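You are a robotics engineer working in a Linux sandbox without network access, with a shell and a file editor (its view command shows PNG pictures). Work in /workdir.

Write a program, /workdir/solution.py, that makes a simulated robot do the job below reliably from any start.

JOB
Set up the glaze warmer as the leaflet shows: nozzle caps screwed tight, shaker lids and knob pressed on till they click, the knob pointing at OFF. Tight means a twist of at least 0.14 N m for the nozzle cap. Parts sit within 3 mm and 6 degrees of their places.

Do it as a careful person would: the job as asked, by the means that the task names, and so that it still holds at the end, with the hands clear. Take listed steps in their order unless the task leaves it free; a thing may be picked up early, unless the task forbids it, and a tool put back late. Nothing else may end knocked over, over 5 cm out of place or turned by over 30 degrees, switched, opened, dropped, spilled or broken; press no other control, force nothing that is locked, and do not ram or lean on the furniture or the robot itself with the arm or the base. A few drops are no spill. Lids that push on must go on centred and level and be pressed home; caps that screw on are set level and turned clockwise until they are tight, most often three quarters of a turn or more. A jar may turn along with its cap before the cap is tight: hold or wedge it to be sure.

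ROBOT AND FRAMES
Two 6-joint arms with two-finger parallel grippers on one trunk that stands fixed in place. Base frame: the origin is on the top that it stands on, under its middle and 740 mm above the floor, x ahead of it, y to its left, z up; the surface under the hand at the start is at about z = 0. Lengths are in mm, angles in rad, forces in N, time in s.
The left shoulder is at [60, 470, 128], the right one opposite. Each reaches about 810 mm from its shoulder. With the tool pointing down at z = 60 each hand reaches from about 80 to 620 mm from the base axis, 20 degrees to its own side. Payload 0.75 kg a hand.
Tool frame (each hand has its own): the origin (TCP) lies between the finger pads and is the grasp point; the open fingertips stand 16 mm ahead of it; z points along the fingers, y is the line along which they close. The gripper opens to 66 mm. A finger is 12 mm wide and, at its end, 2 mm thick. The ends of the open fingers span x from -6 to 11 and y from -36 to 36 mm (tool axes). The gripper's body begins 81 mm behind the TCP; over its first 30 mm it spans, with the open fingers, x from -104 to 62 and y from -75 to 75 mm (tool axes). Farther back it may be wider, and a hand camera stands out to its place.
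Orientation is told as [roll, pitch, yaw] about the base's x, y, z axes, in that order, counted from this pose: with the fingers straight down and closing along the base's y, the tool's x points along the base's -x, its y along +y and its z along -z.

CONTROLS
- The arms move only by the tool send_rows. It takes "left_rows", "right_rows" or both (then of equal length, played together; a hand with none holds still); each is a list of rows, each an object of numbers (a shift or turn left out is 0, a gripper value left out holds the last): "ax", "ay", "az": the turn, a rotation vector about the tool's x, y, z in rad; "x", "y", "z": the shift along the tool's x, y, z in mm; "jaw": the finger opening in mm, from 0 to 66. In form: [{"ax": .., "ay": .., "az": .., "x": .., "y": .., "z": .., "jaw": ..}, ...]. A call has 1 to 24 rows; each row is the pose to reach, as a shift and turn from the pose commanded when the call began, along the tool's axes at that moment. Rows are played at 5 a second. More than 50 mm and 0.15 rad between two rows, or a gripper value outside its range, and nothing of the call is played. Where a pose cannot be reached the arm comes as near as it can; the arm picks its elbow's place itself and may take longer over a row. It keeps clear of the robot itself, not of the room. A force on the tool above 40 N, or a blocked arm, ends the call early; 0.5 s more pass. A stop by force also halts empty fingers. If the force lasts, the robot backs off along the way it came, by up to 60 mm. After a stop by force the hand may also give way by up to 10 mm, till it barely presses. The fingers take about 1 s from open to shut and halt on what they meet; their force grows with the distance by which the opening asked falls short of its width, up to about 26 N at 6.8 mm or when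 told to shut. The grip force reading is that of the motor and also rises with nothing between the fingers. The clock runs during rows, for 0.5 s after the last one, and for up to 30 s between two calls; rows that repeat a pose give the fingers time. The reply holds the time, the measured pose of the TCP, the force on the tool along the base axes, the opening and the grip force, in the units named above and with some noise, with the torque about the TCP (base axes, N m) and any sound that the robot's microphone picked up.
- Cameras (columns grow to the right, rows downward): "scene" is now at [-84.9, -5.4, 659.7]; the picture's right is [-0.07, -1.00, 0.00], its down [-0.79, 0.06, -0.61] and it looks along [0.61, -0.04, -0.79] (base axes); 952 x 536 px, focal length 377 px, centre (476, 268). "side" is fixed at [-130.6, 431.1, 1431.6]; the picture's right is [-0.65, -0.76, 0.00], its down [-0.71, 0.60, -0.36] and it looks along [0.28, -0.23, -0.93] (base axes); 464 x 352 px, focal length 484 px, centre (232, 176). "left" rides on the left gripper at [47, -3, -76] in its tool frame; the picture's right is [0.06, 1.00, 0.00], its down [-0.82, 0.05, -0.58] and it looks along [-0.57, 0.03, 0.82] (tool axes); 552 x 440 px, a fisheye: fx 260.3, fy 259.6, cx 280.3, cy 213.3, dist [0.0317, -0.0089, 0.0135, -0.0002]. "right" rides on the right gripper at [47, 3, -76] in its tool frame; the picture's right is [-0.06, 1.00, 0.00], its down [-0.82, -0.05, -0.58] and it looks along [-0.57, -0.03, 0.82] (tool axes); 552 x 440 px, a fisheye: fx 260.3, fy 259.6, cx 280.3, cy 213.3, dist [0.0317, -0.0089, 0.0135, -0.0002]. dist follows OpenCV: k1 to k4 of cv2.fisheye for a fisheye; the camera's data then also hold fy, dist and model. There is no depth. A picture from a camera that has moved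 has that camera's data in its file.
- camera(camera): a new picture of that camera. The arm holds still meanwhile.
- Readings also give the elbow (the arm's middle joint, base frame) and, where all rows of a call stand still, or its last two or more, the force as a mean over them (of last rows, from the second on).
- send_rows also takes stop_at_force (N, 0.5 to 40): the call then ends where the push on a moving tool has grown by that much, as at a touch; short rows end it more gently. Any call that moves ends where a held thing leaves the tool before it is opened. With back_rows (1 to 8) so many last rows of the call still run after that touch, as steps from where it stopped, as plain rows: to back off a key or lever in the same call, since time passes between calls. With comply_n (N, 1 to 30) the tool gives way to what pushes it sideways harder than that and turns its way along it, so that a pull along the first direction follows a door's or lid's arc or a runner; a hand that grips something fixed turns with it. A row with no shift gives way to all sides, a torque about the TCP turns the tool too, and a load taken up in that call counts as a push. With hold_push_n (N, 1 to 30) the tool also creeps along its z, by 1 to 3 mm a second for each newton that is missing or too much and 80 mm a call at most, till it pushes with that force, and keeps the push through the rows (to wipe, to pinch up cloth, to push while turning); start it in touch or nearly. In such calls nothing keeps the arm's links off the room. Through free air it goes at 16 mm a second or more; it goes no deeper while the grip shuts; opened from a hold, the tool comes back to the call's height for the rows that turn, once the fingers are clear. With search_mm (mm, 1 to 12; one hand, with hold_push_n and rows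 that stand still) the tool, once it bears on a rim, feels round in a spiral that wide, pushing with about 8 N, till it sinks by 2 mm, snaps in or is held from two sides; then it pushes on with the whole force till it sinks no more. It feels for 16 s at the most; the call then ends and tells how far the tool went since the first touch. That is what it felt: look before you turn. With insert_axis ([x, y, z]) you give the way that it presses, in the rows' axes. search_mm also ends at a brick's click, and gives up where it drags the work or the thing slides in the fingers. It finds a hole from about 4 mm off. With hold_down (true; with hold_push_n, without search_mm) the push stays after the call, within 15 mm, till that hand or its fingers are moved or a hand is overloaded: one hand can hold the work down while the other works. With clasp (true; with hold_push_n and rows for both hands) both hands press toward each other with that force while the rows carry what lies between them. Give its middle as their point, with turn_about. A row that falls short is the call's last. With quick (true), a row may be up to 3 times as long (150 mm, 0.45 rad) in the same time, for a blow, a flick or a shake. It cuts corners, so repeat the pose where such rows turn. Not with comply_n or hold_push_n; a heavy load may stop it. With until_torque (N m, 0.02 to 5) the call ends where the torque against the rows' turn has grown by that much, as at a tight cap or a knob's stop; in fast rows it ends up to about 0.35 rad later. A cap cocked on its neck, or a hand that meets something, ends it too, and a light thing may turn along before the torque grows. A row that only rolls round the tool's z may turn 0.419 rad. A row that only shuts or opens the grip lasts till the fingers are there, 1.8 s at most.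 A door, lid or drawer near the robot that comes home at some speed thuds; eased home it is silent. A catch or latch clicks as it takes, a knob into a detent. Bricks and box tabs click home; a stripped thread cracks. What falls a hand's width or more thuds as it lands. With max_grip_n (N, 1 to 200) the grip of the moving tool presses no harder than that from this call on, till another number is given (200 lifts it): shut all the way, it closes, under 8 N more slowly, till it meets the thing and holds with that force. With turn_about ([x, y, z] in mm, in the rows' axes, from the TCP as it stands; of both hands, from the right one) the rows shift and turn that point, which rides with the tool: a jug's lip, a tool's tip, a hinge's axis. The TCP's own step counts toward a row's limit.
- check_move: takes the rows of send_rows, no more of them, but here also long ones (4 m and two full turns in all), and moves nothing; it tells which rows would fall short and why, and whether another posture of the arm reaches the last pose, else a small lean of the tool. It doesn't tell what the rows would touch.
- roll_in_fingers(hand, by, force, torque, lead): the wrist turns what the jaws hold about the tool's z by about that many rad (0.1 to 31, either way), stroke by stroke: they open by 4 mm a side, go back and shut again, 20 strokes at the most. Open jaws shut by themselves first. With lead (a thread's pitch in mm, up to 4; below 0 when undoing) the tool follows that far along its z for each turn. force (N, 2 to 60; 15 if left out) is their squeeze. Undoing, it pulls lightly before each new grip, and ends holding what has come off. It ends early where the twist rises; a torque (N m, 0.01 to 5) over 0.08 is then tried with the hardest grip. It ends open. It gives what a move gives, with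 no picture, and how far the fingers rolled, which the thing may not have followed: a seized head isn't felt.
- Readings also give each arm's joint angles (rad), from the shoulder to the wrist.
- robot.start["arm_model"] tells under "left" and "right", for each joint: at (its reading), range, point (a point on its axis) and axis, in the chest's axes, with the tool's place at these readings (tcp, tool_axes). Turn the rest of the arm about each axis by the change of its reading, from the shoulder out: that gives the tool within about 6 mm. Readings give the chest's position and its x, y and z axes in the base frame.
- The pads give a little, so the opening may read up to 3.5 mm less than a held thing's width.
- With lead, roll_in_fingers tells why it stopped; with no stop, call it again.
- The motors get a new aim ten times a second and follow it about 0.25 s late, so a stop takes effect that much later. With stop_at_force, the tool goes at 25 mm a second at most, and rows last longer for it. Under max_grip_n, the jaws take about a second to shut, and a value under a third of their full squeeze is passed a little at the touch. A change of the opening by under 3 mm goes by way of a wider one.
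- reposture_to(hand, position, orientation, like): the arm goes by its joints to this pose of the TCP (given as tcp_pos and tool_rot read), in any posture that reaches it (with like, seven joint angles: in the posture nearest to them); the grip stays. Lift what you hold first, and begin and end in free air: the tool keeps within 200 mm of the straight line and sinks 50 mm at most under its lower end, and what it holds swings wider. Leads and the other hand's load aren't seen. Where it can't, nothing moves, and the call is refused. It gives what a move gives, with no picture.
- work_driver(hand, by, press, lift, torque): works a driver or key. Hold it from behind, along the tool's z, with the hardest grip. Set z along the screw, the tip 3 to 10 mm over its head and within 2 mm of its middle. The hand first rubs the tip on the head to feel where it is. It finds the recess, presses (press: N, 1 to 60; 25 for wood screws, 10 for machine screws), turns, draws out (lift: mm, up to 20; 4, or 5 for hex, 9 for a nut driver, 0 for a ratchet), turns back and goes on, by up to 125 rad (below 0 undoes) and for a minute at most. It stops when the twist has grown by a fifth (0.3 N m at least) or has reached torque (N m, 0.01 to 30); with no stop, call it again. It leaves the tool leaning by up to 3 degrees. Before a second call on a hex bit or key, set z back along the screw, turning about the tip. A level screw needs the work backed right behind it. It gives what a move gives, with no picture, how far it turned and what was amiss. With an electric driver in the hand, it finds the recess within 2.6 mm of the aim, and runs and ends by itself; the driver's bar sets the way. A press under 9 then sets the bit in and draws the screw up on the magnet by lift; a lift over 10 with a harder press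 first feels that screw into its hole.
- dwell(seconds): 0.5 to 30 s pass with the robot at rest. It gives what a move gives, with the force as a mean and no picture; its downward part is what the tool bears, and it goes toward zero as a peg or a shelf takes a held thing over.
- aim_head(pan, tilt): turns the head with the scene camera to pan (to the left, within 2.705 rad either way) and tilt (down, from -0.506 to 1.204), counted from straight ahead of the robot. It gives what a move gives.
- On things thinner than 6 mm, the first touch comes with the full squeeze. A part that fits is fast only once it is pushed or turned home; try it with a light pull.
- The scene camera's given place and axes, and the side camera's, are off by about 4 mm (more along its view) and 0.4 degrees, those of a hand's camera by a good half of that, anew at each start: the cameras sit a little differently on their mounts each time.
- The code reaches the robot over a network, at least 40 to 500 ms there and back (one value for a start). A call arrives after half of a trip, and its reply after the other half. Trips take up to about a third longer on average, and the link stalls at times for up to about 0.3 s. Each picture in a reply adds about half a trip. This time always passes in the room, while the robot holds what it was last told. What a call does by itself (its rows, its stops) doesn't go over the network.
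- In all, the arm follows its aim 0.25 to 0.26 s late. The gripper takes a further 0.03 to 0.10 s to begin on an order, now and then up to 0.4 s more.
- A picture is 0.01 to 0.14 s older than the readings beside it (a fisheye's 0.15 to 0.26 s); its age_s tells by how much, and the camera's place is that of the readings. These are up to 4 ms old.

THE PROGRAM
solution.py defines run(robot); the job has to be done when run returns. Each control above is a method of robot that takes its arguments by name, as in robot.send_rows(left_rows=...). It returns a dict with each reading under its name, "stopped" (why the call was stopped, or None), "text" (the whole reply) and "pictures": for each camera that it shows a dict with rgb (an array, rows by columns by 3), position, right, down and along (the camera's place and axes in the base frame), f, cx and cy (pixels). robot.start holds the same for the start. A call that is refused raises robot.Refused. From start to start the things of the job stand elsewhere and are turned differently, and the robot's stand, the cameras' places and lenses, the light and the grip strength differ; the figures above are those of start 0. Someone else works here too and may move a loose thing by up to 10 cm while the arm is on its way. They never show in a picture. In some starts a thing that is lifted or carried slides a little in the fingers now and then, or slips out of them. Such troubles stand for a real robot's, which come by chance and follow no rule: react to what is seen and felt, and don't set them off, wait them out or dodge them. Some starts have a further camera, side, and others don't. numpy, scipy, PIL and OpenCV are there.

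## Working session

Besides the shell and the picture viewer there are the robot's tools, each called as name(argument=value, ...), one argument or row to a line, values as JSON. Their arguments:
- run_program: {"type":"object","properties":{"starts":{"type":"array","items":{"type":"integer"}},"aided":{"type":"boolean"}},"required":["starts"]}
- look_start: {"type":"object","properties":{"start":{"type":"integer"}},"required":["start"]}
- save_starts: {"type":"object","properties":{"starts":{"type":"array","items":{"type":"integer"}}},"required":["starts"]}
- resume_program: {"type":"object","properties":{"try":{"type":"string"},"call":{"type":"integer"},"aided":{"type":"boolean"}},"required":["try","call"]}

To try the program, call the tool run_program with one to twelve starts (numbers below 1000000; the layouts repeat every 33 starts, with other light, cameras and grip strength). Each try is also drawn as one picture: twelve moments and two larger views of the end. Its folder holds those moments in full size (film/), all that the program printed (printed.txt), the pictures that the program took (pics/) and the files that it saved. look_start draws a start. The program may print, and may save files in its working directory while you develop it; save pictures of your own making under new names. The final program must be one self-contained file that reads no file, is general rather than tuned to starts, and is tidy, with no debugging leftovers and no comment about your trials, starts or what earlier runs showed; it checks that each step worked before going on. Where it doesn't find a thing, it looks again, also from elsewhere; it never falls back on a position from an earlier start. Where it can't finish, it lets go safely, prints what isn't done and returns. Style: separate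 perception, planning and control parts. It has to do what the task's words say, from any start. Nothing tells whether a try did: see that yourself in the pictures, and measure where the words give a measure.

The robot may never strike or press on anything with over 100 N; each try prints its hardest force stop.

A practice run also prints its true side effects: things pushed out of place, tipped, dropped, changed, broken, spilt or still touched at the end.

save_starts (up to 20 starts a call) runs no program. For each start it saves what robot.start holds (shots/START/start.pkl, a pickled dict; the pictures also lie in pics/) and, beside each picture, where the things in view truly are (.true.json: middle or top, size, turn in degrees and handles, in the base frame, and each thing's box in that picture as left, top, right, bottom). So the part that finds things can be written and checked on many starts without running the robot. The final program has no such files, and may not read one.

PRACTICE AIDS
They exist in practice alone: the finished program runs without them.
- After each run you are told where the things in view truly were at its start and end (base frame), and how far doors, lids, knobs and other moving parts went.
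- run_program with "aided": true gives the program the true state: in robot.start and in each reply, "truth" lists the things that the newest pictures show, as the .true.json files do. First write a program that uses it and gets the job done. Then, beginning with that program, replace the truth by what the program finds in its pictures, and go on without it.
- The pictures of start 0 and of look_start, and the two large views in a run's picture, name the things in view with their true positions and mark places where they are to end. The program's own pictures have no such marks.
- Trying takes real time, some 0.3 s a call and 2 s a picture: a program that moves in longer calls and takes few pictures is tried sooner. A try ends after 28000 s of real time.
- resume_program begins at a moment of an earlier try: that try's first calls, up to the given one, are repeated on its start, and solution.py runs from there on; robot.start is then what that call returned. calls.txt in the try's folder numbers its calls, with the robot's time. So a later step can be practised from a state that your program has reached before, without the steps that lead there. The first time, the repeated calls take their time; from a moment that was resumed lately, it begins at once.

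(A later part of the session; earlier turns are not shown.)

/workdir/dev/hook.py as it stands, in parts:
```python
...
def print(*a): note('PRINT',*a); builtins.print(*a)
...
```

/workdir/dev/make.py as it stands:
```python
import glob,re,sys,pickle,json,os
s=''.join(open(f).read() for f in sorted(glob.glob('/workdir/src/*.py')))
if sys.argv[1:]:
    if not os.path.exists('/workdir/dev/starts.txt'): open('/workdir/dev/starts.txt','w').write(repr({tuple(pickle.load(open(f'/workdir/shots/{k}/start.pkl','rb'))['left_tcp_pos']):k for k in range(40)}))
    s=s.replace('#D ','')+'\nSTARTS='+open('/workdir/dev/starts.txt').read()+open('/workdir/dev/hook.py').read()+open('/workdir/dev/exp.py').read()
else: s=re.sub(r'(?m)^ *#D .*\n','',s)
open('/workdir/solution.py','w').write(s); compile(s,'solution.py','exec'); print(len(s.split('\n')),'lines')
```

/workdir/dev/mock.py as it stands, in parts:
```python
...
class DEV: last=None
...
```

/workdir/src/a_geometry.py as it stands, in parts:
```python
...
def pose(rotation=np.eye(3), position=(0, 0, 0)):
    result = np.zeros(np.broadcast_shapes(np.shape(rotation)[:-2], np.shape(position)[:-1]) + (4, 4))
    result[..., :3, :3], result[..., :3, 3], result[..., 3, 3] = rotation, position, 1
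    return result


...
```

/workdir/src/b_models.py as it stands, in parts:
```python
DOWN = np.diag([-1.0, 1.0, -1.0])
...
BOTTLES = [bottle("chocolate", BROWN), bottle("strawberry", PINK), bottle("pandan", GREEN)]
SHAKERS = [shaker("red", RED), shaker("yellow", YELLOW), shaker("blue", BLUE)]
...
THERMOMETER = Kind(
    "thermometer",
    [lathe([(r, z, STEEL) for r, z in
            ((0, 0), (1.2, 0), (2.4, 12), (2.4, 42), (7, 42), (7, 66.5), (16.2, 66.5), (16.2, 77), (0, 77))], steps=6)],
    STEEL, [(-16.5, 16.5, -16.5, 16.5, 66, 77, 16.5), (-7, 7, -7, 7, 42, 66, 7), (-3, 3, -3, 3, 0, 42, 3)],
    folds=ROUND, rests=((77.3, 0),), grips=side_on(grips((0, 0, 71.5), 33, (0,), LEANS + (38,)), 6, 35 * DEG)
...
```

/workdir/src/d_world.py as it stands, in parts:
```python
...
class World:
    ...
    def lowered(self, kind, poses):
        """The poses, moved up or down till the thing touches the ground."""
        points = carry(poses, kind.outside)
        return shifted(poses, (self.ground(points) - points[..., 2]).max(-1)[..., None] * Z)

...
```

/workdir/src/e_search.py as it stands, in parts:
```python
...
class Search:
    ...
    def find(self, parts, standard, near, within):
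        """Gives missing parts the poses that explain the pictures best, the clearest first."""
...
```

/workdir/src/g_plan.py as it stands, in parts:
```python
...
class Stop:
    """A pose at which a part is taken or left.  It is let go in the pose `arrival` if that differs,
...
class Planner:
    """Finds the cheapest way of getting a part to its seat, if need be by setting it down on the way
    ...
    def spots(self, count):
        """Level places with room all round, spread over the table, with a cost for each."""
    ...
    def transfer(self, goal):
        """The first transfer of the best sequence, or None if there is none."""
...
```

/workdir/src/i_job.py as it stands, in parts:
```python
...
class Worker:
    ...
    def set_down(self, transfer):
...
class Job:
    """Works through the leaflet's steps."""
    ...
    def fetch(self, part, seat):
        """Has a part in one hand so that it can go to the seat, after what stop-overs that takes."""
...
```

```bash
cd /workdir; export OMP_NUM_THREADS=1; (python3 -u dev/mock.py 19 22 25 15 16 17 18 > /tmp/m2.txt 2>&1 &) ; cat > dev/exp.py <<'E'
def wanted(seat): return True
_fill=Job.fill
def fill(s,seat):
    k=int(DEV.log[0][2]['right_tcp_pos'][0]*10)%8
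    kind={0:THERMOMETER,1:THERMOMETER,2:BOTTLES[1],3:SHAKERS[0]}.get(k)
    if seat.kind is kind and not hasattr(DEV,'flipped'):
        DEV.flipped=1; part=s.find(kind); P=Planner(s.world,part)
        for place,cost in P.spots(14):
            stop=Stop(s.world.lowered(kind,pose(DOWN,place-DOWN@kind.centre)))
            if P.transfer(stop):
                class Fake:
                    tries=0
                    def stop(_): return stop
                print('provoking a headstand',kind.name)
                t=s.fetch(part,Fake()); s.world.astray.add(kind); s.workers[t.hand].set_down(t); part.known=False; break
    return _fill(s,seat)
Job.fill=fill
E
python3 dev/make.py dev; sleep 420; cat /tmp/m1.txt /tmp/m2.txt | grep -v PLAN | cut -c1-160
```

```text
2890 lines
== 19
The glaze warmer is set up.
views [2, 2, 1, 2, 2, 2, 2, 2, 2, 2, 2, 2, 2, 2, 2, 2]
sim 1096 calls 413 pics 191 cpu 54
== 22
The glaze warmer is set up.
views [2, 2, 2, 1, 1, 2, 2, 2, 2, 2, 2, 2, 2, 2, 2, 2]
sim 1177 calls 440 pics 200 cpu 107
== 25
The glaze warmer is set up.
views [2, 2, 1, 2, 2, 1, 2, 2, 2, 2, 2, 2, 2, 2, 2, 2]
sim 1115 calls 418 pics 195 cpu 72
== 15
The glaze warmer is set up.
views [2, 2, 2, 2, 2, 2, 2, 2, 2, 2, 2, 2, 2, 2, 2, 2]
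sim 1029 calls 382 pics 176 cpu 60
== 16
The glaze warmer is set up.
views [2, 2, 1, 2, 2, 1, 2, 2, 2, 2, 2, 2, 2, 2, 2, 2]
sim 1057 calls 397 pics 184 cpu 76
== 17
```

```bash
cd /workdir; sleep 100; cat /tmp/m1.txt | grep -v -E "PLAN|views|sim" | paste - - | cut -c1-160; tail -8 /tmp/m2.txt | cut -c1-150; pkill -f mock.py; cp -r src /tmp/src_015
```

```text
== 0	The glaze warmer is set up.
== 1	The glaze warmer is set up.
== 2	The glaze warmer is set up.
== 3	The glaze warmer is set up.
== 5	The glaze warmer is set up.
== 6	The glaze warmer is set up.
== 7	The glaze warmer is set up.
== 9	The glaze warmer is set up.
== 10	The glaze warmer is set up.
== 11	The glaze warmer is set up.
== 12	The glaze warmer is set up.
== 13	The glaze warmer is set up.
== 14	The glaze warmer is set up.
peak MB 258	
views [2, 2, 2, 2, 2, 2, 2, 2, 2, 2, 2, 2, 2, 2, 2, 2]
sim 1065 calls 396 pics 184 cpu 92
== 18
150 PLAN chocolate bottle left [169.0 160.0  21.0] cost 15.1 lean 20 20 [131.2 309.4  20.9]
173 PLAN chocolate bottle left final cost 9.3 lean 45 45 [110.0 160.0  21.0]
211 PLAN strawberry bottle left [169.0 160.0  21.0] cost 21.5 lean 14 0 [228.9 503.2  21.0]
233 PLAN strawberry bottle left final cost 11.4 lean 60 30 [110.0 160.0  21.0]
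865 PLAN red shaker right [270.0 200.0  12.0] cost 9.0 lean 45 45 [ 172.0 -239.7   20.0]
```

run_program(
  starts=[12,13,19,20,21,22,24,25,30,32,40,43],
  aided=true,
)

```text
start 12: the program ran to its end; ended at 1495 s after 723 calls; force stops 0; side effects: none; picture: runs/015_start12/film.png
truly, at the start (base frame, mm): water insert middle [461.0, 453.0, 53.0], turned -162.0 degrees; well plate middle [270.0, 415.0, 31.0], turned -90.0 degrees; chocolate glaze bottle middle [191.0, 523.0, 71.0], turned -4.0 degrees; strawberry glaze bottle middle [142.0, 357.0, 71.0], turned -130.0 degrees; pandan glaze bottle middle [125.0, 672.0, 21.0], turned 169.0 degrees; red sugar shaker middle [180.0, -79.0, 42.0], turned 163.0 degrees; yellow sugar shaker middle [167.0, -153.0, 42.0], turned -90.0 degrees; blue sugar shaker middle [141.0, -257.0, 42.0], turned 175.0 degrees; dial thermometer middle [456.0, -227.0, 16.0], turned 89.0 degrees; nozzle cap middle [380.0, -51.0, 33.0], turned -166.0 degrees; nozzle cap middle [308.0, -180.0, 33.0], turned 17.0 degrees; nozzle cap middle [352.0, -265.0, 33.0], turned -59.0 degrees; shaker lid middle [289.0, -75.0, 20.0], turned -62.0 degrees; shaker lid middle [247.0, -153.0, 20.0], turned -90.0 degrees; shaker lid middle [234.0, -259.0, 20.0], turned 1.0 degrees; heat knob middle [493.0, -124.0, 11.0], turned -144.0 degrees
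truly, at the end (base frame, mm): water insert middle [268.0, 129.0, 77.0], turned 90.0 degrees; well plate middle [268.0, 129.0, 97.0], turned -91.0 degrees; chocolate glaze bottle middle [269.0, 204.0, 97.0], turned -91.0 degrees; strawberry glaze bottle middle [269.0, 144.0, 97.0], turned 179.0 degrees; pandan glaze bottle middle [268.0, 84.0, 97.0], turned -3.0 degrees; red sugar shaker middle [173.0, 228.0, 74.0], turned -91.0 degrees; yellow sugar shaker middle [172.0, 169.0, 74.0], turned 3.0 degrees; blue sugar shaker middle [173.0, 108.0, 74.0], turned -131.0 degrees; dial thermometer middle [267.0, 40.0, 87.0], turned 0.0 degrees; nozzle cap middle [269.0, 204.0, 165.0], turned -146.0 degrees; nozzle cap middle [269.0, 144.0, 165.0], turned -154.0 degrees; nozzle cap middle [268.0, 84.0, 165.0], turned 13.0 degrees; shaker lid middle [173.0, 228.0, 104.0], turned -114.0 degrees; shaker lid middle [172.0, 169.0, 104.0], turned -87.0 degrees; shaker lid middle [173.0, 108.0, 104.0], turned 83.0 degrees; heat knob middle [180.0, 38.0, 57.0], turned -90.0 degrees
the nozzle cap isn't where it was
a pose was out of reach
a pose was out of reach
a pose was out of reach
a pose was out of reach
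The glaze warmer is set up.
real 2768 waiting 2088 calls 723 pics 194 clock 1494.9

start 13: the program ran to its end; ended at 1441 s after 774 calls; force stops 0; side effects: none; picture: runs/015_start13/film.png
truly, at the start (base frame, mm): water insert middle [493.0, 426.0, 53.0], turned -81.0 degrees; well plate middle [320.0, 365.0, 31.0], turned -90.0 degrees; chocolate glaze bottle middle [142.0, 232.0, 59.0], turned 170.0 degrees; strawberry glaze bottle middle [195.0, 306.0, 71.0], turned -45.0 degrees; pandan glaze bottle middle [119.0, 9.0, 59.0], turned -95.0 degrees; red sugar shaker middle [217.0, -125.0, 42.0], turned -90.0 degrees; yellow sugar shaker middle [121.0, -233.0, 20.0], turned -90.0 degrees; blue sugar shaker middle [125.0, -330.0, 20.0], turned 93.0 degrees; dial thermometer middle [245.0, -323.0, 22.0], turned -109.0 degrees; nozzle cap middle [403.0, -153.0, 33.0], turned 88.0 degrees; nozzle cap middle [375.0, -203.0, 33.0], turned -90.0 degrees; nozzle cap middle [341.0, -271.0, 33.0], turned -99.0 degrees; shaker lid middle [308.0, -100.0, 20.0], turned -123.0 degrees; shaker lid middle [297.0, -203.0, 20.0], turned -90.0 degrees; shaker lid middle [278.0, -263.0, 20.0], turned -8.0 degrees; heat knob middle [493.0, -179.0, 17.0], turned 113.0 degrees
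truly, at the end (base frame, mm): water insert middle [317.0, 81.0, 77.0], turned -91.0 degrees; well plate middle [317.0, 81.0, 97.0], turned -91.0 degrees; chocolate glaze bottle middle [318.0, 156.0, 97.0], turned 179.0 degrees; strawberry glaze bottle middle [318.0, 96.0, 97.0], turned -92.0 degrees; pandan glaze bottle middle [317.0, 36.0, 97.0], turned -93.0 degrees; red sugar shaker middle [222.0, 178.0, 74.0], turned -76.0 degrees; yellow sugar shaker middle [222.0, 118.0, 74.0], turned 57.0 degrees; blue sugar shaker middle [222.0, 58.0, 74.0], turned -91.0 degrees; dial thermometer middle [317.0, -8.0, 87.0], turned 177.0 degrees; nozzle cap middle [318.0, 156.0, 165.0], turned 178.0 degrees; nozzle cap middle [317.0, 96.0, 165.0], turned -109.0 degrees; nozzle cap middle [317.0, 36.0, 165.0], turned -84.0 degrees; shaker lid middle [222.0, 178.0, 104.0], turned -142.0 degrees; shaker lid middle [222.0, 118.0, 104.0], turned -78.0 degrees; shaker lid middle [222.0, 58.0, 104.0], turned 3.0 degrees; heat knob middle [229.0, -12.0, 57.0], turned -90.0 degrees
provoking a headstand strawberry bottle
the nozzle cap isn't where it was
The glaze warmer is set up.
real 2886 waiting 2134 calls 774 pics 217 clock 1440.8

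start 19: the program ran to its end; ended at 548 s after 210 calls; force stops 27, the hardest at 40 N; side effects: none; picture: runs/015_start19/film.png
truly, at the start (base frame, mm): water insert middle [519.0, 345.0, 55.0], turned -66.0 degrees; well plate middle [370.0, 265.0, 31.0], turned -90.0 degrees; chocolate glaze bottle middle [271.0, 371.0, 71.0], turned -19.0 degrees; strawberry glaze bottle middle [105.0, 225.0, 21.0], turned -131.0 degrees; pandan glaze bottle middle [179.0, 320.0, 59.0], turned -146.0 degrees; red sugar shaker middle [156.0, -284.0, 20.0], turned -89.0 degrees; yellow sugar shaker middle [267.0, -303.0, 42.0], turned -90.0 degrees; blue sugar shaker middle [185.0, -417.0, 30.0], turned 118.0 degrees; dial thermometer middle [564.0, -424.0, 10.0], turned -180.0 degrees; nozzle cap middle [406.0, -209.0, 33.0], turned 15.0 degrees; nozzle cap middle [439.0, -358.0, 33.0], turned -89.0 degrees; nozzle cap middle [403.0, -458.0, 26.0], turned 123.0 degrees; shaker lid middle [288.0, -197.0, 20.0], turned 96.0 degrees; shaker lid middle [347.0, -303.0, 20.0], turned -90.0 degrees; shaker lid middle [330.0, -394.0, 20.0], turned -124.0 degrees; heat knob middle [541.0, -264.0, 17.0], turned 103.0 degrees
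truly, at the end (base frame, mm): water insert middle [302.0, -93.0, 77.0], turned -82.0 degrees; well plate middle [312.0, -52.0, 107.0], turned -46.0 degrees; chocolate glaze bottle middle [162.0, 287.0, 71.0], turned -12.0 degrees; strawberry glaze bottle middle [57.0, 211.0, 21.0], turned 164.0 degrees; pandan glaze bottle middle [88.0, 294.0, 59.0], turned -173.0 degrees; red sugar shaker middle [150.0, -287.0, 20.0], turned -83.0 degrees; yellow sugar shaker middle [238.0, -382.0, 42.0], turned -84.0 degrees; blue sugar shaker middle [208.0, -127.0, 74.0], turned 180.0 degrees; dial thermometer middle [564.0, -424.0, 10.0], turned -180.0 degrees; nozzle cap middle [365.0, -272.0, 33.0], turned 22.0 degrees; nozzle cap middle [416.0, -416.0, 33.0], turned -82.0 degrees; nozzle cap middle [381.0, -529.0, 11.0], turned 179.0 degrees; shaker lid middle [208.0, -127.0, 104.0], turned 108.0 degrees; shaker lid middle [318.0, -373.0, 20.0], turned -83.0 degrees; shaker lid middle [313.0, -465.0, 20.0], turned -117.0 degrees; heat knob middle [226.0, -195.0, 57.0], turned -81.0 degrees
ssed its limit at 40 N (the readings are from after the 
stopped in row 6 (left hand): the force on the tool passed its limit at 40 N (the readings are from after the 
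stopped in row 6 (left hand): the force on the tool passed its limit at 40 N (the readings are from after the 
stopped in row 5 (left hand): the force on the tool passed its limit at 40 N (the readings are from after the 
stopped in row 6 (left hand): the force on the tool passed its limit at 40 N (the readings are from after the 
stopped in row 6 (left hand): the force on the tool passed its limit at 40 N (the readings are from after the 
stopped in row 5 (left hand): the force on the tool passed its limit at 40 N (the readings are from after the 
stopped in row 5 (left hand): the force on the tool passed its limit at 40 N (the readings are from after the 
stopped in row 5 (left hand): the force on the tool passed its limit at 40 N (the readings are from after the 
stopped in row 5 (left hand): the force on the tool passed its limit at 40 N (the readings are from after the 
stopped in row 6 (left hand): the force on the tool passed its limit at 40 N (the readings are from after the 
stopped in row 6 (left hand): the force on the tool passed its limit at 40 N (the readings are from after the 
stopped in row 6 (left hand): the force on the tool passed its limit at 40 N (the readings are from after the 
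stopped in row 6 (left hand): the force on the tool passed its limit at 40 N (the readings are from after the 
stopped in row 6 (left hand): the force on the tool passed its limit at 40 N (the readings are from after the 
stopped in row 6 (left hand): the force on the tool passed its limit at 40 N (the readings are from after the 
stopped in row 6 (left hand): the force on the tool passed its limit at 40 N (the readings are from after the 
stopped in row 6 (left hand): the force on the tool passed its limit at 40 N (the readings are from after the 
stopped in row 6 (left hand): the force on the tool passed its limit at 40 N (the readings are from after the 
stopped in row 6 (left hand): the force on the tool passed its limit at 40 N (the readings are from after the 
the warmer isn't seen where it was
Not done: well plate, thermometer, chocolate bottle, strawberry bottle, pandan bottle, cap of the chocolate bottle, cap of the strawberry bottle, cap of the pandan bottle, red shaker, yellow shaker, lid of the red shaker, lid of the yellow shaker
real 1662 waiting 946 calls 210 pics 52 clock 547.8

start 20: the program ran to its end; ended at 1447 s after 741 calls; force stops 0; side effects: none; picture: runs/015_start20/film.png
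truly, at the start (base frame, mm): water insert middle [516.0, 430.0, 55.0], turned 110.0 degrees; well plate middle [370.0, 365.0, 31.0], turned -90.0 degrees; chocolate glaze bottle middle [200.0, 582.0, 21.0], turned 41.0 degrees; strawberry glaze bottle middle [224.0, 362.0, 71.0], turned 90.0 degrees; pandan glaze bottle middle [179.0, 53.0, 59.0], turned 144.0 degrees; red sugar shaker middle [185.0, -134.0, 30.0], turned -107.0 degrees; yellow sugar shaker middle [169.0, -257.0, 30.0], turned 147.0 degrees; blue sugar shaker middle [260.0, -379.0, 30.0], turned 31.0 degrees; dial thermometer middle [328.0, -368.0, 10.0], turned 101.0 degrees; nozzle cap middle [419.0, -111.0, 33.0], turned 11.0 degrees; nozzle cap middle [425.0, -203.0, 33.0], turned -90.0 degrees; nozzle cap middle [442.0, -359.0, 21.0], turned 40.0 degrees; shaker lid middle [334.0, -106.0, 20.0], turned -54.0 degrees; shaker lid middle [332.0, -183.0, 20.0], turned 93.0 degrees; shaker lid middle [328.0, -314.0, 20.0], turned -94.0 degrees; heat knob middle [494.0, -151.0, 23.0], turned -90.0 degrees
truly, at the end (base frame, mm): water insert middle [366.0, 81.0, 77.0], turned 89.0 degrees; well plate middle [366.0, 80.0, 97.0], turned -91.0 degrees; chocolate glaze bottle middle [368.0, 155.0, 97.0], turned 178.0 degrees; strawberry glaze bottle middle [367.0, 95.0, 97.0], turned -2.0 degrees; pandan glaze bottle middle [365.0, 35.0, 97.0], turned -94.0 degrees; red sugar shaker middle [271.0, 181.0, 74.0], turned -80.0 degrees; yellow sugar shaker middle [271.0, 120.0, 74.0], turned -138.0 degrees; blue sugar shaker middle [271.0, 59.0, 74.0], turned 127.0 degrees; dial thermometer middle [364.0, -8.0, 87.0], turned 36.0 degrees; nozzle cap middle [368.0, 155.0, 165.0], turned 52.0 degrees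; nozzle cap middle [367.0, 95.0, 165.0], turned -28.0 degrees; nozzle cap middle [365.0, 35.0, 165.0], turned 45.0 degrees; shaker lid middle [271.0, 181.0, 104.0], turned -44.0 degrees; shaker lid middle [271.0, 120.0, 104.0], turned 156.0 degrees; shaker lid middle [271.0, 59.0, 104.0], turned -60.0 degrees; heat knob middle [277.0, -10.0, 57.0], turned -90.0 degrees
the chocolate bottle isn't where it was
The glaze warmer is set up.
real 2814 waiting 2094 calls 741 pics 206 clock 1446.4

start 21: the program ran to its end; ended at 1465 s after 764 calls; force stops 0; side effects: none; picture: runs/015_start21/film.png
truly, at the start (base frame, mm): water insert middle [469.0, 420.0, 55.0], turned 128.0 degrees; well plate middle [320.0, 365.0, 31.0], turned -90.0 degrees; chocolate glaze bottle middle [121.0, 195.0, 59.0], turned -61.0 degrees; strawberry glaze bottle middle [141.0, 111.0, 59.0], turned -96.0 degrees; pandan glaze bottle middle [132.0, 277.0, 59.0], turned 156.0 degrees; red sugar shaker middle [217.0, -188.0, 42.0], turned 9.0 degrees; yellow sugar shaker middle [143.0, -231.0, 30.0], turned 35.0 degrees; blue sugar shaker middle [242.0, -332.0, 42.0], turned 84.0 degrees; dial thermometer middle [395.0, -375.0, 10.0], turned 143.0 degrees; nozzle cap middle [375.0, -125.0, 33.0], turned -90.0 degrees; nozzle cap middle [349.0, -209.0, 33.0], turned 179.0 degrees; nozzle cap middle [375.0, -281.0, 33.0], turned -90.0 degrees; shaker lid middle [296.0, -109.0, 20.0], turned -98.0 degrees; shaker lid middle [297.0, -203.0, 20.0], turned -90.0 degrees; shaker lid middle [307.0, -316.0, 20.0], turned 48.0 degrees; heat knob middle [397.0, -37.0, 23.0], turned 180.0 degrees
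truly, at the end (base frame, mm): water insert middle [316.0, 81.0, 77.0], turned 89.0 degrees; well plate middle [316.0, 81.0, 97.0], turned -91.0 degrees; chocolate glaze bottle middle [318.0, 156.0, 97.0], turned -92.0 degrees; strawberry glaze bottle middle [317.0, 96.0, 97.0], turned -92.0 degrees; pandan glaze bottle middle [315.0, 36.0, 97.0], turned 176.0 degrees; red sugar shaker middle [222.0, 179.0, 74.0], turned 53.0 degrees; yellow sugar shaker middle [221.0, 119.0, 74.0], turned 41.0 degrees; blue sugar shaker middle [220.0, 59.0, 74.0], turned -14.0 degrees; dial thermometer middle [314.0, -8.0, 87.0], turned -7.0 degrees; nozzle cap middle [318.0, 156.0, 165.0], turned -5.0 degrees; nozzle cap middle [317.0, 96.0, 165.0], turned 0.0 degrees; nozzle cap middle [315.0, 36.0, 165.0], turned -50.0 degrees; shaker lid middle [222.0, 179.0, 104.0], turned -35.0 degrees; shaker lid middle [221.0, 119.0, 104.0], turned -76.0 degrees; shaker lid middle [220.0, 59.0, 104.0], turned -80.0 degrees; heat knob middle [228.0, -10.0, 57.0], turned -92.0 degrees
provoking a headstand thermometer
the shaker lid doesn't go in
a pose was out of reach
a pose was out of reach
The glaze warmer is set up.
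real 3082 waiting 2230 calls 764 pics 222 clock 1465.3

start 22: the program ran to its end; ended at 1421 s after 797 calls; force stops 0; side effects: none; picture: runs/015_start22/film.png
truly, at the start (base frame, mm): water insert middle [475.0, 365.0, 55.0], turned -90.0 degrees; well plate middle [370.0, 365.0, 31.0], turned -90.0 degrees; chocolate glaze bottle middle [154.0, -60.0, 21.0], turned 120.0 degrees; strawberry glaze bottle middle [185.0, 298.0, 59.0], turned -108.0 degrees; pandan glaze bottle middle [103.0, -145.0, 59.0], turned 161.0 degrees; red sugar shaker middle [239.0, -108.0, 42.0], turned -124.0 degrees; yellow sugar shaker middle [171.0, -197.0, 20.0], turned 90.0 degrees; blue sugar shaker middle [166.0, -266.0, 20.0], turned -92.0 degrees; dial thermometer middle [521.0, -304.0, 20.0], turned 69.0 degrees; nozzle cap middle [423.0, -108.0, 33.0], turned -6.0 degrees; nozzle cap middle [449.0, -196.0, 33.0], turned -18.0 degrees; nozzle cap middle [391.0, -358.0, 21.0], turned -112.0 degrees; shaker lid middle [337.0, -125.0, 20.0], turned -1.0 degrees; shaker lid middle [347.0, -203.0, 20.0], turned -90.0 degrees; shaker lid middle [330.0, -323.0, 20.0], turned 9.0 degrees; heat knob middle [513.0, -177.0, 23.0], turned 159.0 degrees
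truly, at the end (base frame, mm): water insert middle [367.0, 80.0, 77.0], turned -91.0 degrees; well plate middle [367.0, 79.0, 97.0], turned -91.0 degrees; chocolate glaze bottle middle [368.0, 155.0, 97.0], turned -1.0 degrees; strawberry glaze bottle middle [367.0, 95.0, 97.0], turned 179.0 degrees; pandan glaze bottle middle [367.0, 34.0, 97.0], turned 176.0 degrees; red sugar shaker middle [272.0, 178.0, 74.0], turned -105.0 degrees; yellow sugar shaker middle [272.0, 118.0, 74.0], turned 19.0 degrees; blue sugar shaker middle [272.0, 58.0, 74.0], turned -157.0 degrees; dial thermometer middle [365.0, -9.0, 87.0], turned 159.0 degrees; nozzle cap middle [368.0, 155.0, 165.0], turned 46.0 degrees; nozzle cap middle [367.0, 95.0, 165.0], turned 46.0 degrees; nozzle cap middle [367.0, 34.0, 165.0], turned -155.0 degrees; shaker lid middle [272.0, 178.0, 104.0], turned -58.0 degrees; shaker lid middle [272.0, 118.0, 104.0], turned 30.0 degrees; shaker lid middle [272.0, 58.0, 104.0], turned 29.0 degrees; heat knob middle [279.0, -12.0, 57.0], turned -90.0 degrees
the pandan bottle sticks on its way in
stopped in row 8 (right hand): the held thing left the tool; the commanded pose is now the measured one
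The glaze warmer is set up.
real 2786 waiting 2089 calls 797 pics 211 clock 1421.2

start 24: the program ran to its end; ended at 1466 s after 835 calls; force stops 0; side effects: none; picture: runs/015_start24/film.png
truly, at the start (base frame, mm): water insert middle [475.0, 265.0, 55.0], turned -90.0 degrees; well plate middle [370.0, 265.0, 31.0], turned -90.0 degrees; chocolate glaze bottle middle [110.0, 175.0, 21.0], turned 114.0 degrees; strawberry glaze bottle middle [184.0, 325.0, 59.0], turned 88.0 degrees; pandan glaze bottle middle [321.0, 501.0, 21.0], turned 6.0 degrees; red sugar shaker middle [284.0, -225.0, 42.0], turned 159.0 degrees; yellow sugar shaker middle [237.0, -300.0, 42.0], turned 64.0 degrees; blue sugar shaker middle [269.0, -434.0, 42.0], turned 170.0 degrees; dial thermometer middle [425.0, -437.0, 17.0], turned 56.0 degrees; nozzle cap middle [406.0, -236.0, 33.0], turned 137.0 degrees; nozzle cap middle [470.0, -306.0, 33.0], turned -90.0 degrees; nozzle cap middle [501.0, -400.0, 33.0], turned -33.0 degrees; shaker lid middle [347.0, -225.0, 20.0], turned -90.0 degrees; shaker lid middle [351.0, -337.0, 20.0], turned 104.0 degrees; shaker lid middle [372.0, -448.0, 17.0], turned -128.0 degrees; heat knob middle [586.0, -282.0, 11.0], turned 171.0 degrees
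truly, at the end (base frame, mm): water insert middle [367.0, -20.0, 77.0], turned -90.0 degrees; well plate middle [367.0, -21.0, 97.0], turned -91.0 degrees; chocolate glaze bottle middle [367.0, 55.0, 97.0], turned 0.0 degrees; strawberry glaze bottle middle [367.0, -6.0, 97.0], turned 178.0 degrees; pandan glaze bottle middle [366.0, -65.0, 97.0], turned 177.0 degrees; red sugar shaker middle [272.0, 78.0, 74.0], turned 176.0 degrees; yellow sugar shaker middle [272.0, 18.0, 74.0], turned 141.0 degrees; blue sugar shaker middle [272.0, -42.0, 74.0], turned -75.0 degrees; dial thermometer middle [366.0, -109.0, 87.0], turned -16.0 degrees; nozzle cap middle [367.0, 55.0, 165.0], turned 117.0 degrees; nozzle cap middle [367.0, -6.0, 165.0], turned -21.0 degrees; nozzle cap middle [366.0, -65.0, 165.0], turned -15.0 degrees; shaker lid middle [272.0, 78.0, 104.0], turned -63.0 degrees; shaker lid middle [272.0, 18.0, 104.0], turned -44.0 degrees; shaker lid middle [272.0, -42.0, 104.0], turned 12.0 degrees; heat knob middle [279.0, -112.0, 57.0], turned -89.0 degrees
the well plate has slid in the fingers
the shaker lid has slid in the fingers
The glaze warmer is set up.
real 2865 waiting 2156 calls 835 pics 224 clock 1465.8

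start 25: the program ran to its end; ended at 1406 s after 771 calls; force stops 0; side effects: none; picture: runs/015_start25/film.png
truly, at the start (base frame, mm): water insert middle [475.0, 265.0, 55.0], turned -90.0 degrees; well plate middle [370.0, 265.0, 31.0], turned -90.0 degrees; chocolate glaze bottle middle [121.0, 267.0, 26.0], turned 91.0 degrees; strawberry glaze bottle middle [281.0, 154.0, 71.0], turned -96.0 degrees; pandan glaze bottle middle [461.0, 44.0, 71.0], turned -127.0 degrees; red sugar shaker middle [192.0, -227.0, 30.0], turned -105.0 degrees; yellow sugar shaker middle [168.0, -325.0, 20.0], turned 93.0 degrees; blue sugar shaker middle [257.0, -488.0, 20.0], turned 1.0 degrees; dial thermometer middle [351.0, -223.0, 22.0], turned -66.0 degrees; nozzle cap middle [427.0, -213.0, 33.0], turned -136.0 degrees; nozzle cap middle [407.0, -283.0, 33.0], turned -57.0 degrees; nozzle cap middle [425.0, -381.0, 33.0], turned -90.0 degrees; shaker lid middle [282.0, -239.0, 20.0], turned 99.0 degrees; shaker lid middle [347.0, -303.0, 20.0], turned -90.0 degrees; shaker lid middle [288.0, -370.0, 20.0], turned 114.0 degrees; heat knob middle [464.0, -142.0, 23.0], turned -46.0 degrees
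truly, at the end (base frame, mm): water insert middle [366.0, -19.0, 77.0], turned -91.0 degrees; well plate middle [366.0, -19.0, 97.0], turned -91.0 degrees; chocolate glaze bottle middle [368.0, 56.0, 97.0], turned -91.0 degrees; strawberry glaze bottle middle [367.0, -4.0, 97.0], turned -92.0 degrees; pandan glaze bottle middle [366.0, -64.0, 97.0], turned -94.0 degrees; red sugar shaker middle [271.0, 79.0, 74.0], turned -110.0 degrees; yellow sugar shaker middle [272.0, 19.0, 74.0], turned 42.0 degrees; blue sugar shaker middle [271.0, -40.0, 74.0], turned -69.0 degrees; dial thermometer middle [365.0, -109.0, 87.0], turned -131.0 degrees; nozzle cap middle [368.0, 56.0, 165.0], turned 178.0 degrees; nozzle cap middle [367.0, -4.0, 165.0], turned -29.0 degrees; nozzle cap middle [366.0, -64.0, 165.0], turned -124.0 degrees; shaker lid middle [271.0, 79.0, 104.0], turned 153.0 degrees; shaker lid middle [272.0, 19.0, 104.0], turned -12.0 degrees; shaker lid middle [271.0, -40.0, 104.0], turned -162.0 degrees; heat knob middle [278.0, -111.0, 57.0], turned -91.0 degrees
the chocolate bottle isn't where it was
provoking a headstand strawberry bottle
The glaze warmer is set up.
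real 2805 waiting 2074 calls 771 pics 224 clock 1405.8

start 30: the program ran to its end; ended at 1462 s after 713 calls; force stops 0; side effects: none; picture: runs/015_start30/film.png
truly, at the start (base frame, mm): water insert middle [498.0, 371.0, 53.0], turned -43.0 degrees; well plate middle [320.0, 315.0, 31.0], turned -90.0 degrees; chocolate glaze bottle middle [142.0, 181.0, 59.0], turned -159.0 degrees; strawberry glaze bottle middle [406.0, 79.0, 71.0], turned 71.0 degrees; pandan glaze bottle middle [201.0, 492.0, 59.0], turned 155.0 degrees; red sugar shaker middle [217.0, -175.0, 42.0], turned -90.0 degrees; yellow sugar shaker middle [136.0, -268.0, 30.0], turned 134.0 degrees; blue sugar shaker middle [244.0, -412.0, 30.0], turned 1.0 degrees; dial thermometer middle [518.0, -253.0, 10.0], turned -166.0 degrees; nozzle cap middle [354.0, -165.0, 33.0], turned -11.0 degrees; nozzle cap middle [355.0, -283.0, 33.0], turned 89.0 degrees; nozzle cap middle [385.0, -382.0, 33.0], turned 76.0 degrees; shaker lid middle [281.0, -193.0, 20.0], turned 83.0 degrees; shaker lid middle [297.0, -253.0, 20.0], turned -90.0 degrees; shaker lid middle [297.0, -331.0, 20.0], turned -90.0 degrees; heat knob middle [446.0, -170.0, 23.0], turned -152.0 degrees
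truly, at the end (base frame, mm): water insert middle [317.0, 29.0, 77.0], turned -91.0 degrees; well plate middle [317.0, 30.0, 97.0], turned -91.0 degrees; chocolate glaze bottle middle [318.0, 104.0, 97.0], turned 179.0 degrees; strawberry glaze bottle middle [317.0, 44.0, 97.0], turned -1.0 degrees; pandan glaze bottle middle [317.0, -15.0, 97.0], turned -94.0 degrees; red sugar shaker middle [222.0, 127.0, 74.0], turned -119.0 degrees; yellow sugar shaker middle [222.0, 68.0, 74.0], turned 61.0 degrees; blue sugar shaker middle [221.0, 8.0, 74.0], turned 101.0 degrees; dial thermometer middle [317.0, -59.0, 87.0], turned 62.0 degrees; nozzle cap middle [318.0, 104.0, 165.0], turned -41.0 degrees; nozzle cap middle [317.0, 44.0, 165.0], turned 93.0 degrees; nozzle cap middle [317.0, -15.0, 165.0], turned 124.0 degrees; shaker lid middle [222.0, 127.0, 104.0], turned 67.0 degrees; shaker lid middle [222.0, 68.0, 104.0], turned -95.0 degrees; shaker lid middle [221.0, 8.0, 104.0], turned -46.0 degrees; heat knob middle [229.0, -62.0, 57.0], turned -91.0 degrees
the water insert isn't where it was
The glaze warmer is set up.
real 2797 waiting 2182 calls 713 pics 190 clock 1461.4

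start 32: the program ran to its end; ended at 1499 s after 833 calls; force stops 0; side effects: none; picture: runs/015_start32/film.png
truly, at the start (base frame, mm): water insert middle [496.0, 409.0, 55.0], turned 89.0 degrees; well plate middle [370.0, 315.0, 31.0], turned -90.0 degrees; chocolate glaze bottle middle [237.0, 395.0, 71.0], turned -140.0 degrees; strawberry glaze bottle middle [256.0, 214.0, 71.0], turned 36.0 degrees; pandan glaze bottle middle [464.0, -7.0, 71.0], turned 11.0 degrees; red sugar shaker middle [183.0, -216.0, 30.0], turned 40.0 degrees; yellow sugar shaker middle [267.0, -253.0, 42.0], turned -90.0 degrees; blue sugar shaker middle [187.0, -359.0, 30.0], turned -114.0 degrees; dial thermometer middle [457.0, -76.0, 22.0], turned -26.0 degrees; nozzle cap middle [414.0, -193.0, 33.0], turned -122.0 degrees; nozzle cap middle [425.0, -253.0, 33.0], turned -90.0 degrees; nozzle cap middle [406.0, -414.0, 21.0], turned 8.0 degrees; shaker lid middle [347.0, -175.0, 20.0], turned -90.0 degrees; shaker lid middle [347.0, -253.0, 20.0], turned -90.0 degrees; shaker lid middle [298.0, -412.0, 8.0], turned 100.0 degrees; heat knob middle [489.0, -223.0, 23.0], turned -104.0 degrees
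truly, at the end (base frame, mm): water insert middle [367.0, 29.0, 77.0], turned 89.0 degrees; well plate middle [367.0, 30.0, 97.0], turned -91.0 degrees; chocolate glaze bottle middle [368.0, 105.0, 97.0], turned 179.0 degrees; strawberry glaze bottle middle [367.0, 45.0, 97.0], turned -2.0 degrees; pandan glaze bottle middle [366.0, -15.0, 97.0], turned -1.0 degrees; red sugar shaker middle [272.0, 127.0, 74.0], turned 17.0 degrees; yellow sugar shaker middle [272.0, 68.0, 74.0], turned -88.0 degrees; blue sugar shaker middle [271.0, 8.0, 74.0], turned -30.0 degrees; dial thermometer middle [367.0, -60.0, 87.0], turned 177.0 degrees; nozzle cap middle [368.0, 105.0, 165.0], turned -41.0 degrees; nozzle cap middle [367.0, 45.0, 165.0], turned -102.0 degrees; nozzle cap middle [366.0, -15.0, 165.0], turned -6.0 degrees; shaker lid middle [272.0, 127.0, 104.0], turned -143.0 degrees; shaker lid middle [272.0, 68.0, 104.0], turned -66.0 degrees; shaker lid middle [271.0, 8.0, 104.0], turned -129.0 degrees; heat knob middle [279.0, -62.0, 57.0], turned -90.0 degrees
the shaker lid has slid in the fingers
the thermometer doesn't sit in its place
the thermometer doesn't sit in its place
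the thermometer doesn't sit in its place
the well plate isn't seen in its place
stopped in row 6 (right hand): the held thing left the tool; the commanded pose is now the measured one
The glaze warmer is set up.
real 2993 waiting 2192 calls 833 pics 240 clock 1498.9

start 40: the program ran to its end; ended at 1499 s after 751 calls; force stops 0; side effects: none; picture: runs/015_start40/film.png
truly, at the start (base frame, mm): water insert middle [425.0, 365.0, 55.0], turned -90.0 degrees; well plate middle [320.0, 365.0, 31.0], turned -90.0 degrees; chocolate glaze bottle middle [274.0, 531.0, 59.0], turned 146.0 degrees; strawberry glaze bottle middle [178.0, 274.0, 33.0], turned 40.0 degrees; pandan glaze bottle middle [117.0, 270.0, 59.0], turned -51.0 degrees; red sugar shaker middle [239.0, -125.0, 42.0], turned -179.0 degrees; yellow sugar shaker middle [193.0, -218.0, 42.0], turned 158.0 degrees; blue sugar shaker middle [102.0, -317.0, 20.0], turned -90.0 degrees; dial thermometer middle [418.0, -63.0, 22.0], turned 179.0 degrees; nozzle cap middle [375.0, -125.0, 33.0], turned -90.0 degrees; nozzle cap middle [390.0, -200.0, 33.0], turned -116.0 degrees; nozzle cap middle [363.0, -378.0, 21.0], turned -98.0 degrees; shaker lid middle [297.0, -125.0, 20.0], turned -90.0 degrees; shaker lid middle [297.0, -203.0, 20.0], turned -90.0 degrees; shaker lid middle [289.0, -365.0, 8.0], turned 179.0 degrees; heat knob middle [444.0, -150.0, 23.0], turned -90.0 degrees
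truly, at the end (base frame, mm): water insert middle [318.0, 79.0, 77.0], turned -90.0 degrees; well plate middle [318.0, 79.0, 97.0], turned -91.0 degrees; chocolate glaze bottle middle [319.0, 154.0, 97.0], turned -1.0 degrees; strawberry glaze bottle middle [318.0, 94.0, 97.0], turned 179.0 degrees; pandan glaze bottle middle [318.0, 34.0, 97.0], turned -94.0 degrees; red sugar shaker middle [222.0, 178.0, 74.0], turned -164.0 degrees; yellow sugar shaker middle [222.0, 117.0, 74.0], turned 177.0 degrees; blue sugar shaker middle [222.0, 58.0, 74.0], turned 135.0 degrees; dial thermometer middle [318.0, -9.0, 87.0], turned 96.0 degrees; nozzle cap middle [319.0, 154.0, 165.0], turned -9.0 degrees; nozzle cap middle [318.0, 94.0, 165.0], turned -44.0 degrees; nozzle cap middle [318.0, 34.0, 165.0], turned -24.0 degrees; shaker lid middle [222.0, 178.0, 104.0], turned -24.0 degrees; shaker lid middle [222.0, 117.0, 104.0], turned -42.0 degrees; shaker lid middle [222.0, 58.0, 104.0], turned 26.0 degrees; heat knob middle [230.0, -12.0, 57.0], turned -90.0 degrees
provoking a headstand strawberry bottle
The glaze warmer is set up.
real 2840 waiting 2130 calls 751 pics 208 clock 1498.5

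start 43: the program ran to its end; ended at 1243 s after 638 calls; force stops 0; side effects: none; picture: runs/015_start43/film.png
truly, at the start (base frame, mm): water insert middle [457.0, 287.0, 53.0], turned 166.0 degrees; well plate middle [270.0, 265.0, 31.0], turned -90.0 degrees; chocolate glaze bottle middle [183.0, 274.0, 71.0], turned 166.0 degrees; strawberry glaze bottle middle [93.0, -29.0, 59.0], turned -13.0 degrees; pandan glaze bottle middle [93.0, 175.0, 59.0], turned -43.0 degrees; red sugar shaker middle [152.0, -227.0, 42.0], turned -99.0 degrees; yellow sugar shaker middle [68.0, -333.0, 30.0], turned -24.0 degrees; blue sugar shaker middle [141.0, -356.0, 42.0], turned -138.0 degrees; dial thermometer middle [385.0, -88.0, 22.0], turned -71.0 degrees; nozzle cap middle [304.0, -203.0, 33.0], turned -123.0 degrees; nozzle cap middle [316.0, -334.0, 33.0], turned 179.0 degrees; nozzle cap middle [265.0, -392.0, 33.0], turned -107.0 degrees; shaker lid middle [247.0, -225.0, 20.0], turned -90.0 degrees; shaker lid middle [247.0, -303.0, 20.0], turned -90.0 degrees; shaker lid middle [225.0, -472.0, 8.0], turned -157.0 degrees; heat knob middle [369.0, -228.0, 23.0], turned 149.0 degrees
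truly, at the end (base frame, mm): water insert middle [268.0, -21.0, 77.0], turned 89.0 degrees; well plate middle [268.0, -21.0, 97.0], turned -91.0 degrees; chocolate glaze bottle middle [268.0, 54.0, 97.0], turned -1.0 degrees; strawberry glaze bottle middle [267.0, -6.0, 97.0], turned -2.0 degrees; pandan glaze bottle middle [266.0, -66.0, 97.0], turned -91.0 degrees; red sugar shaker middle [172.0, 77.0, 74.0], turned -111.0 degrees; yellow sugar shaker middle [172.0, 18.0, 74.0], turned 97.0 degrees; blue sugar shaker middle [172.0, -42.0, 74.0], turned -91.0 degrees; dial thermometer middle [267.0, -109.0, 87.0], turned 108.0 degrees; nozzle cap middle [268.0, 54.0, 165.0], turned -121.0 degrees; nozzle cap middle [267.0, -6.0, 165.0], turned -72.0 degrees; nozzle cap middle [266.0, -66.0, 165.0], turned -62.0 degrees; shaker lid middle [172.0, 77.0, 104.0], turned -42.0 degrees; shaker lid middle [172.0, 18.0, 104.0], turned -41.0 degrees; shaker lid middle [172.0, -42.0, 104.0], turned -17.0 degrees; heat knob middle [179.0, -112.0, 57.0], turned -89.0 degrees
The glaze warmer is set up.
real 2462 waiting 1838 calls 638 pics 185 clock 1242.9
```

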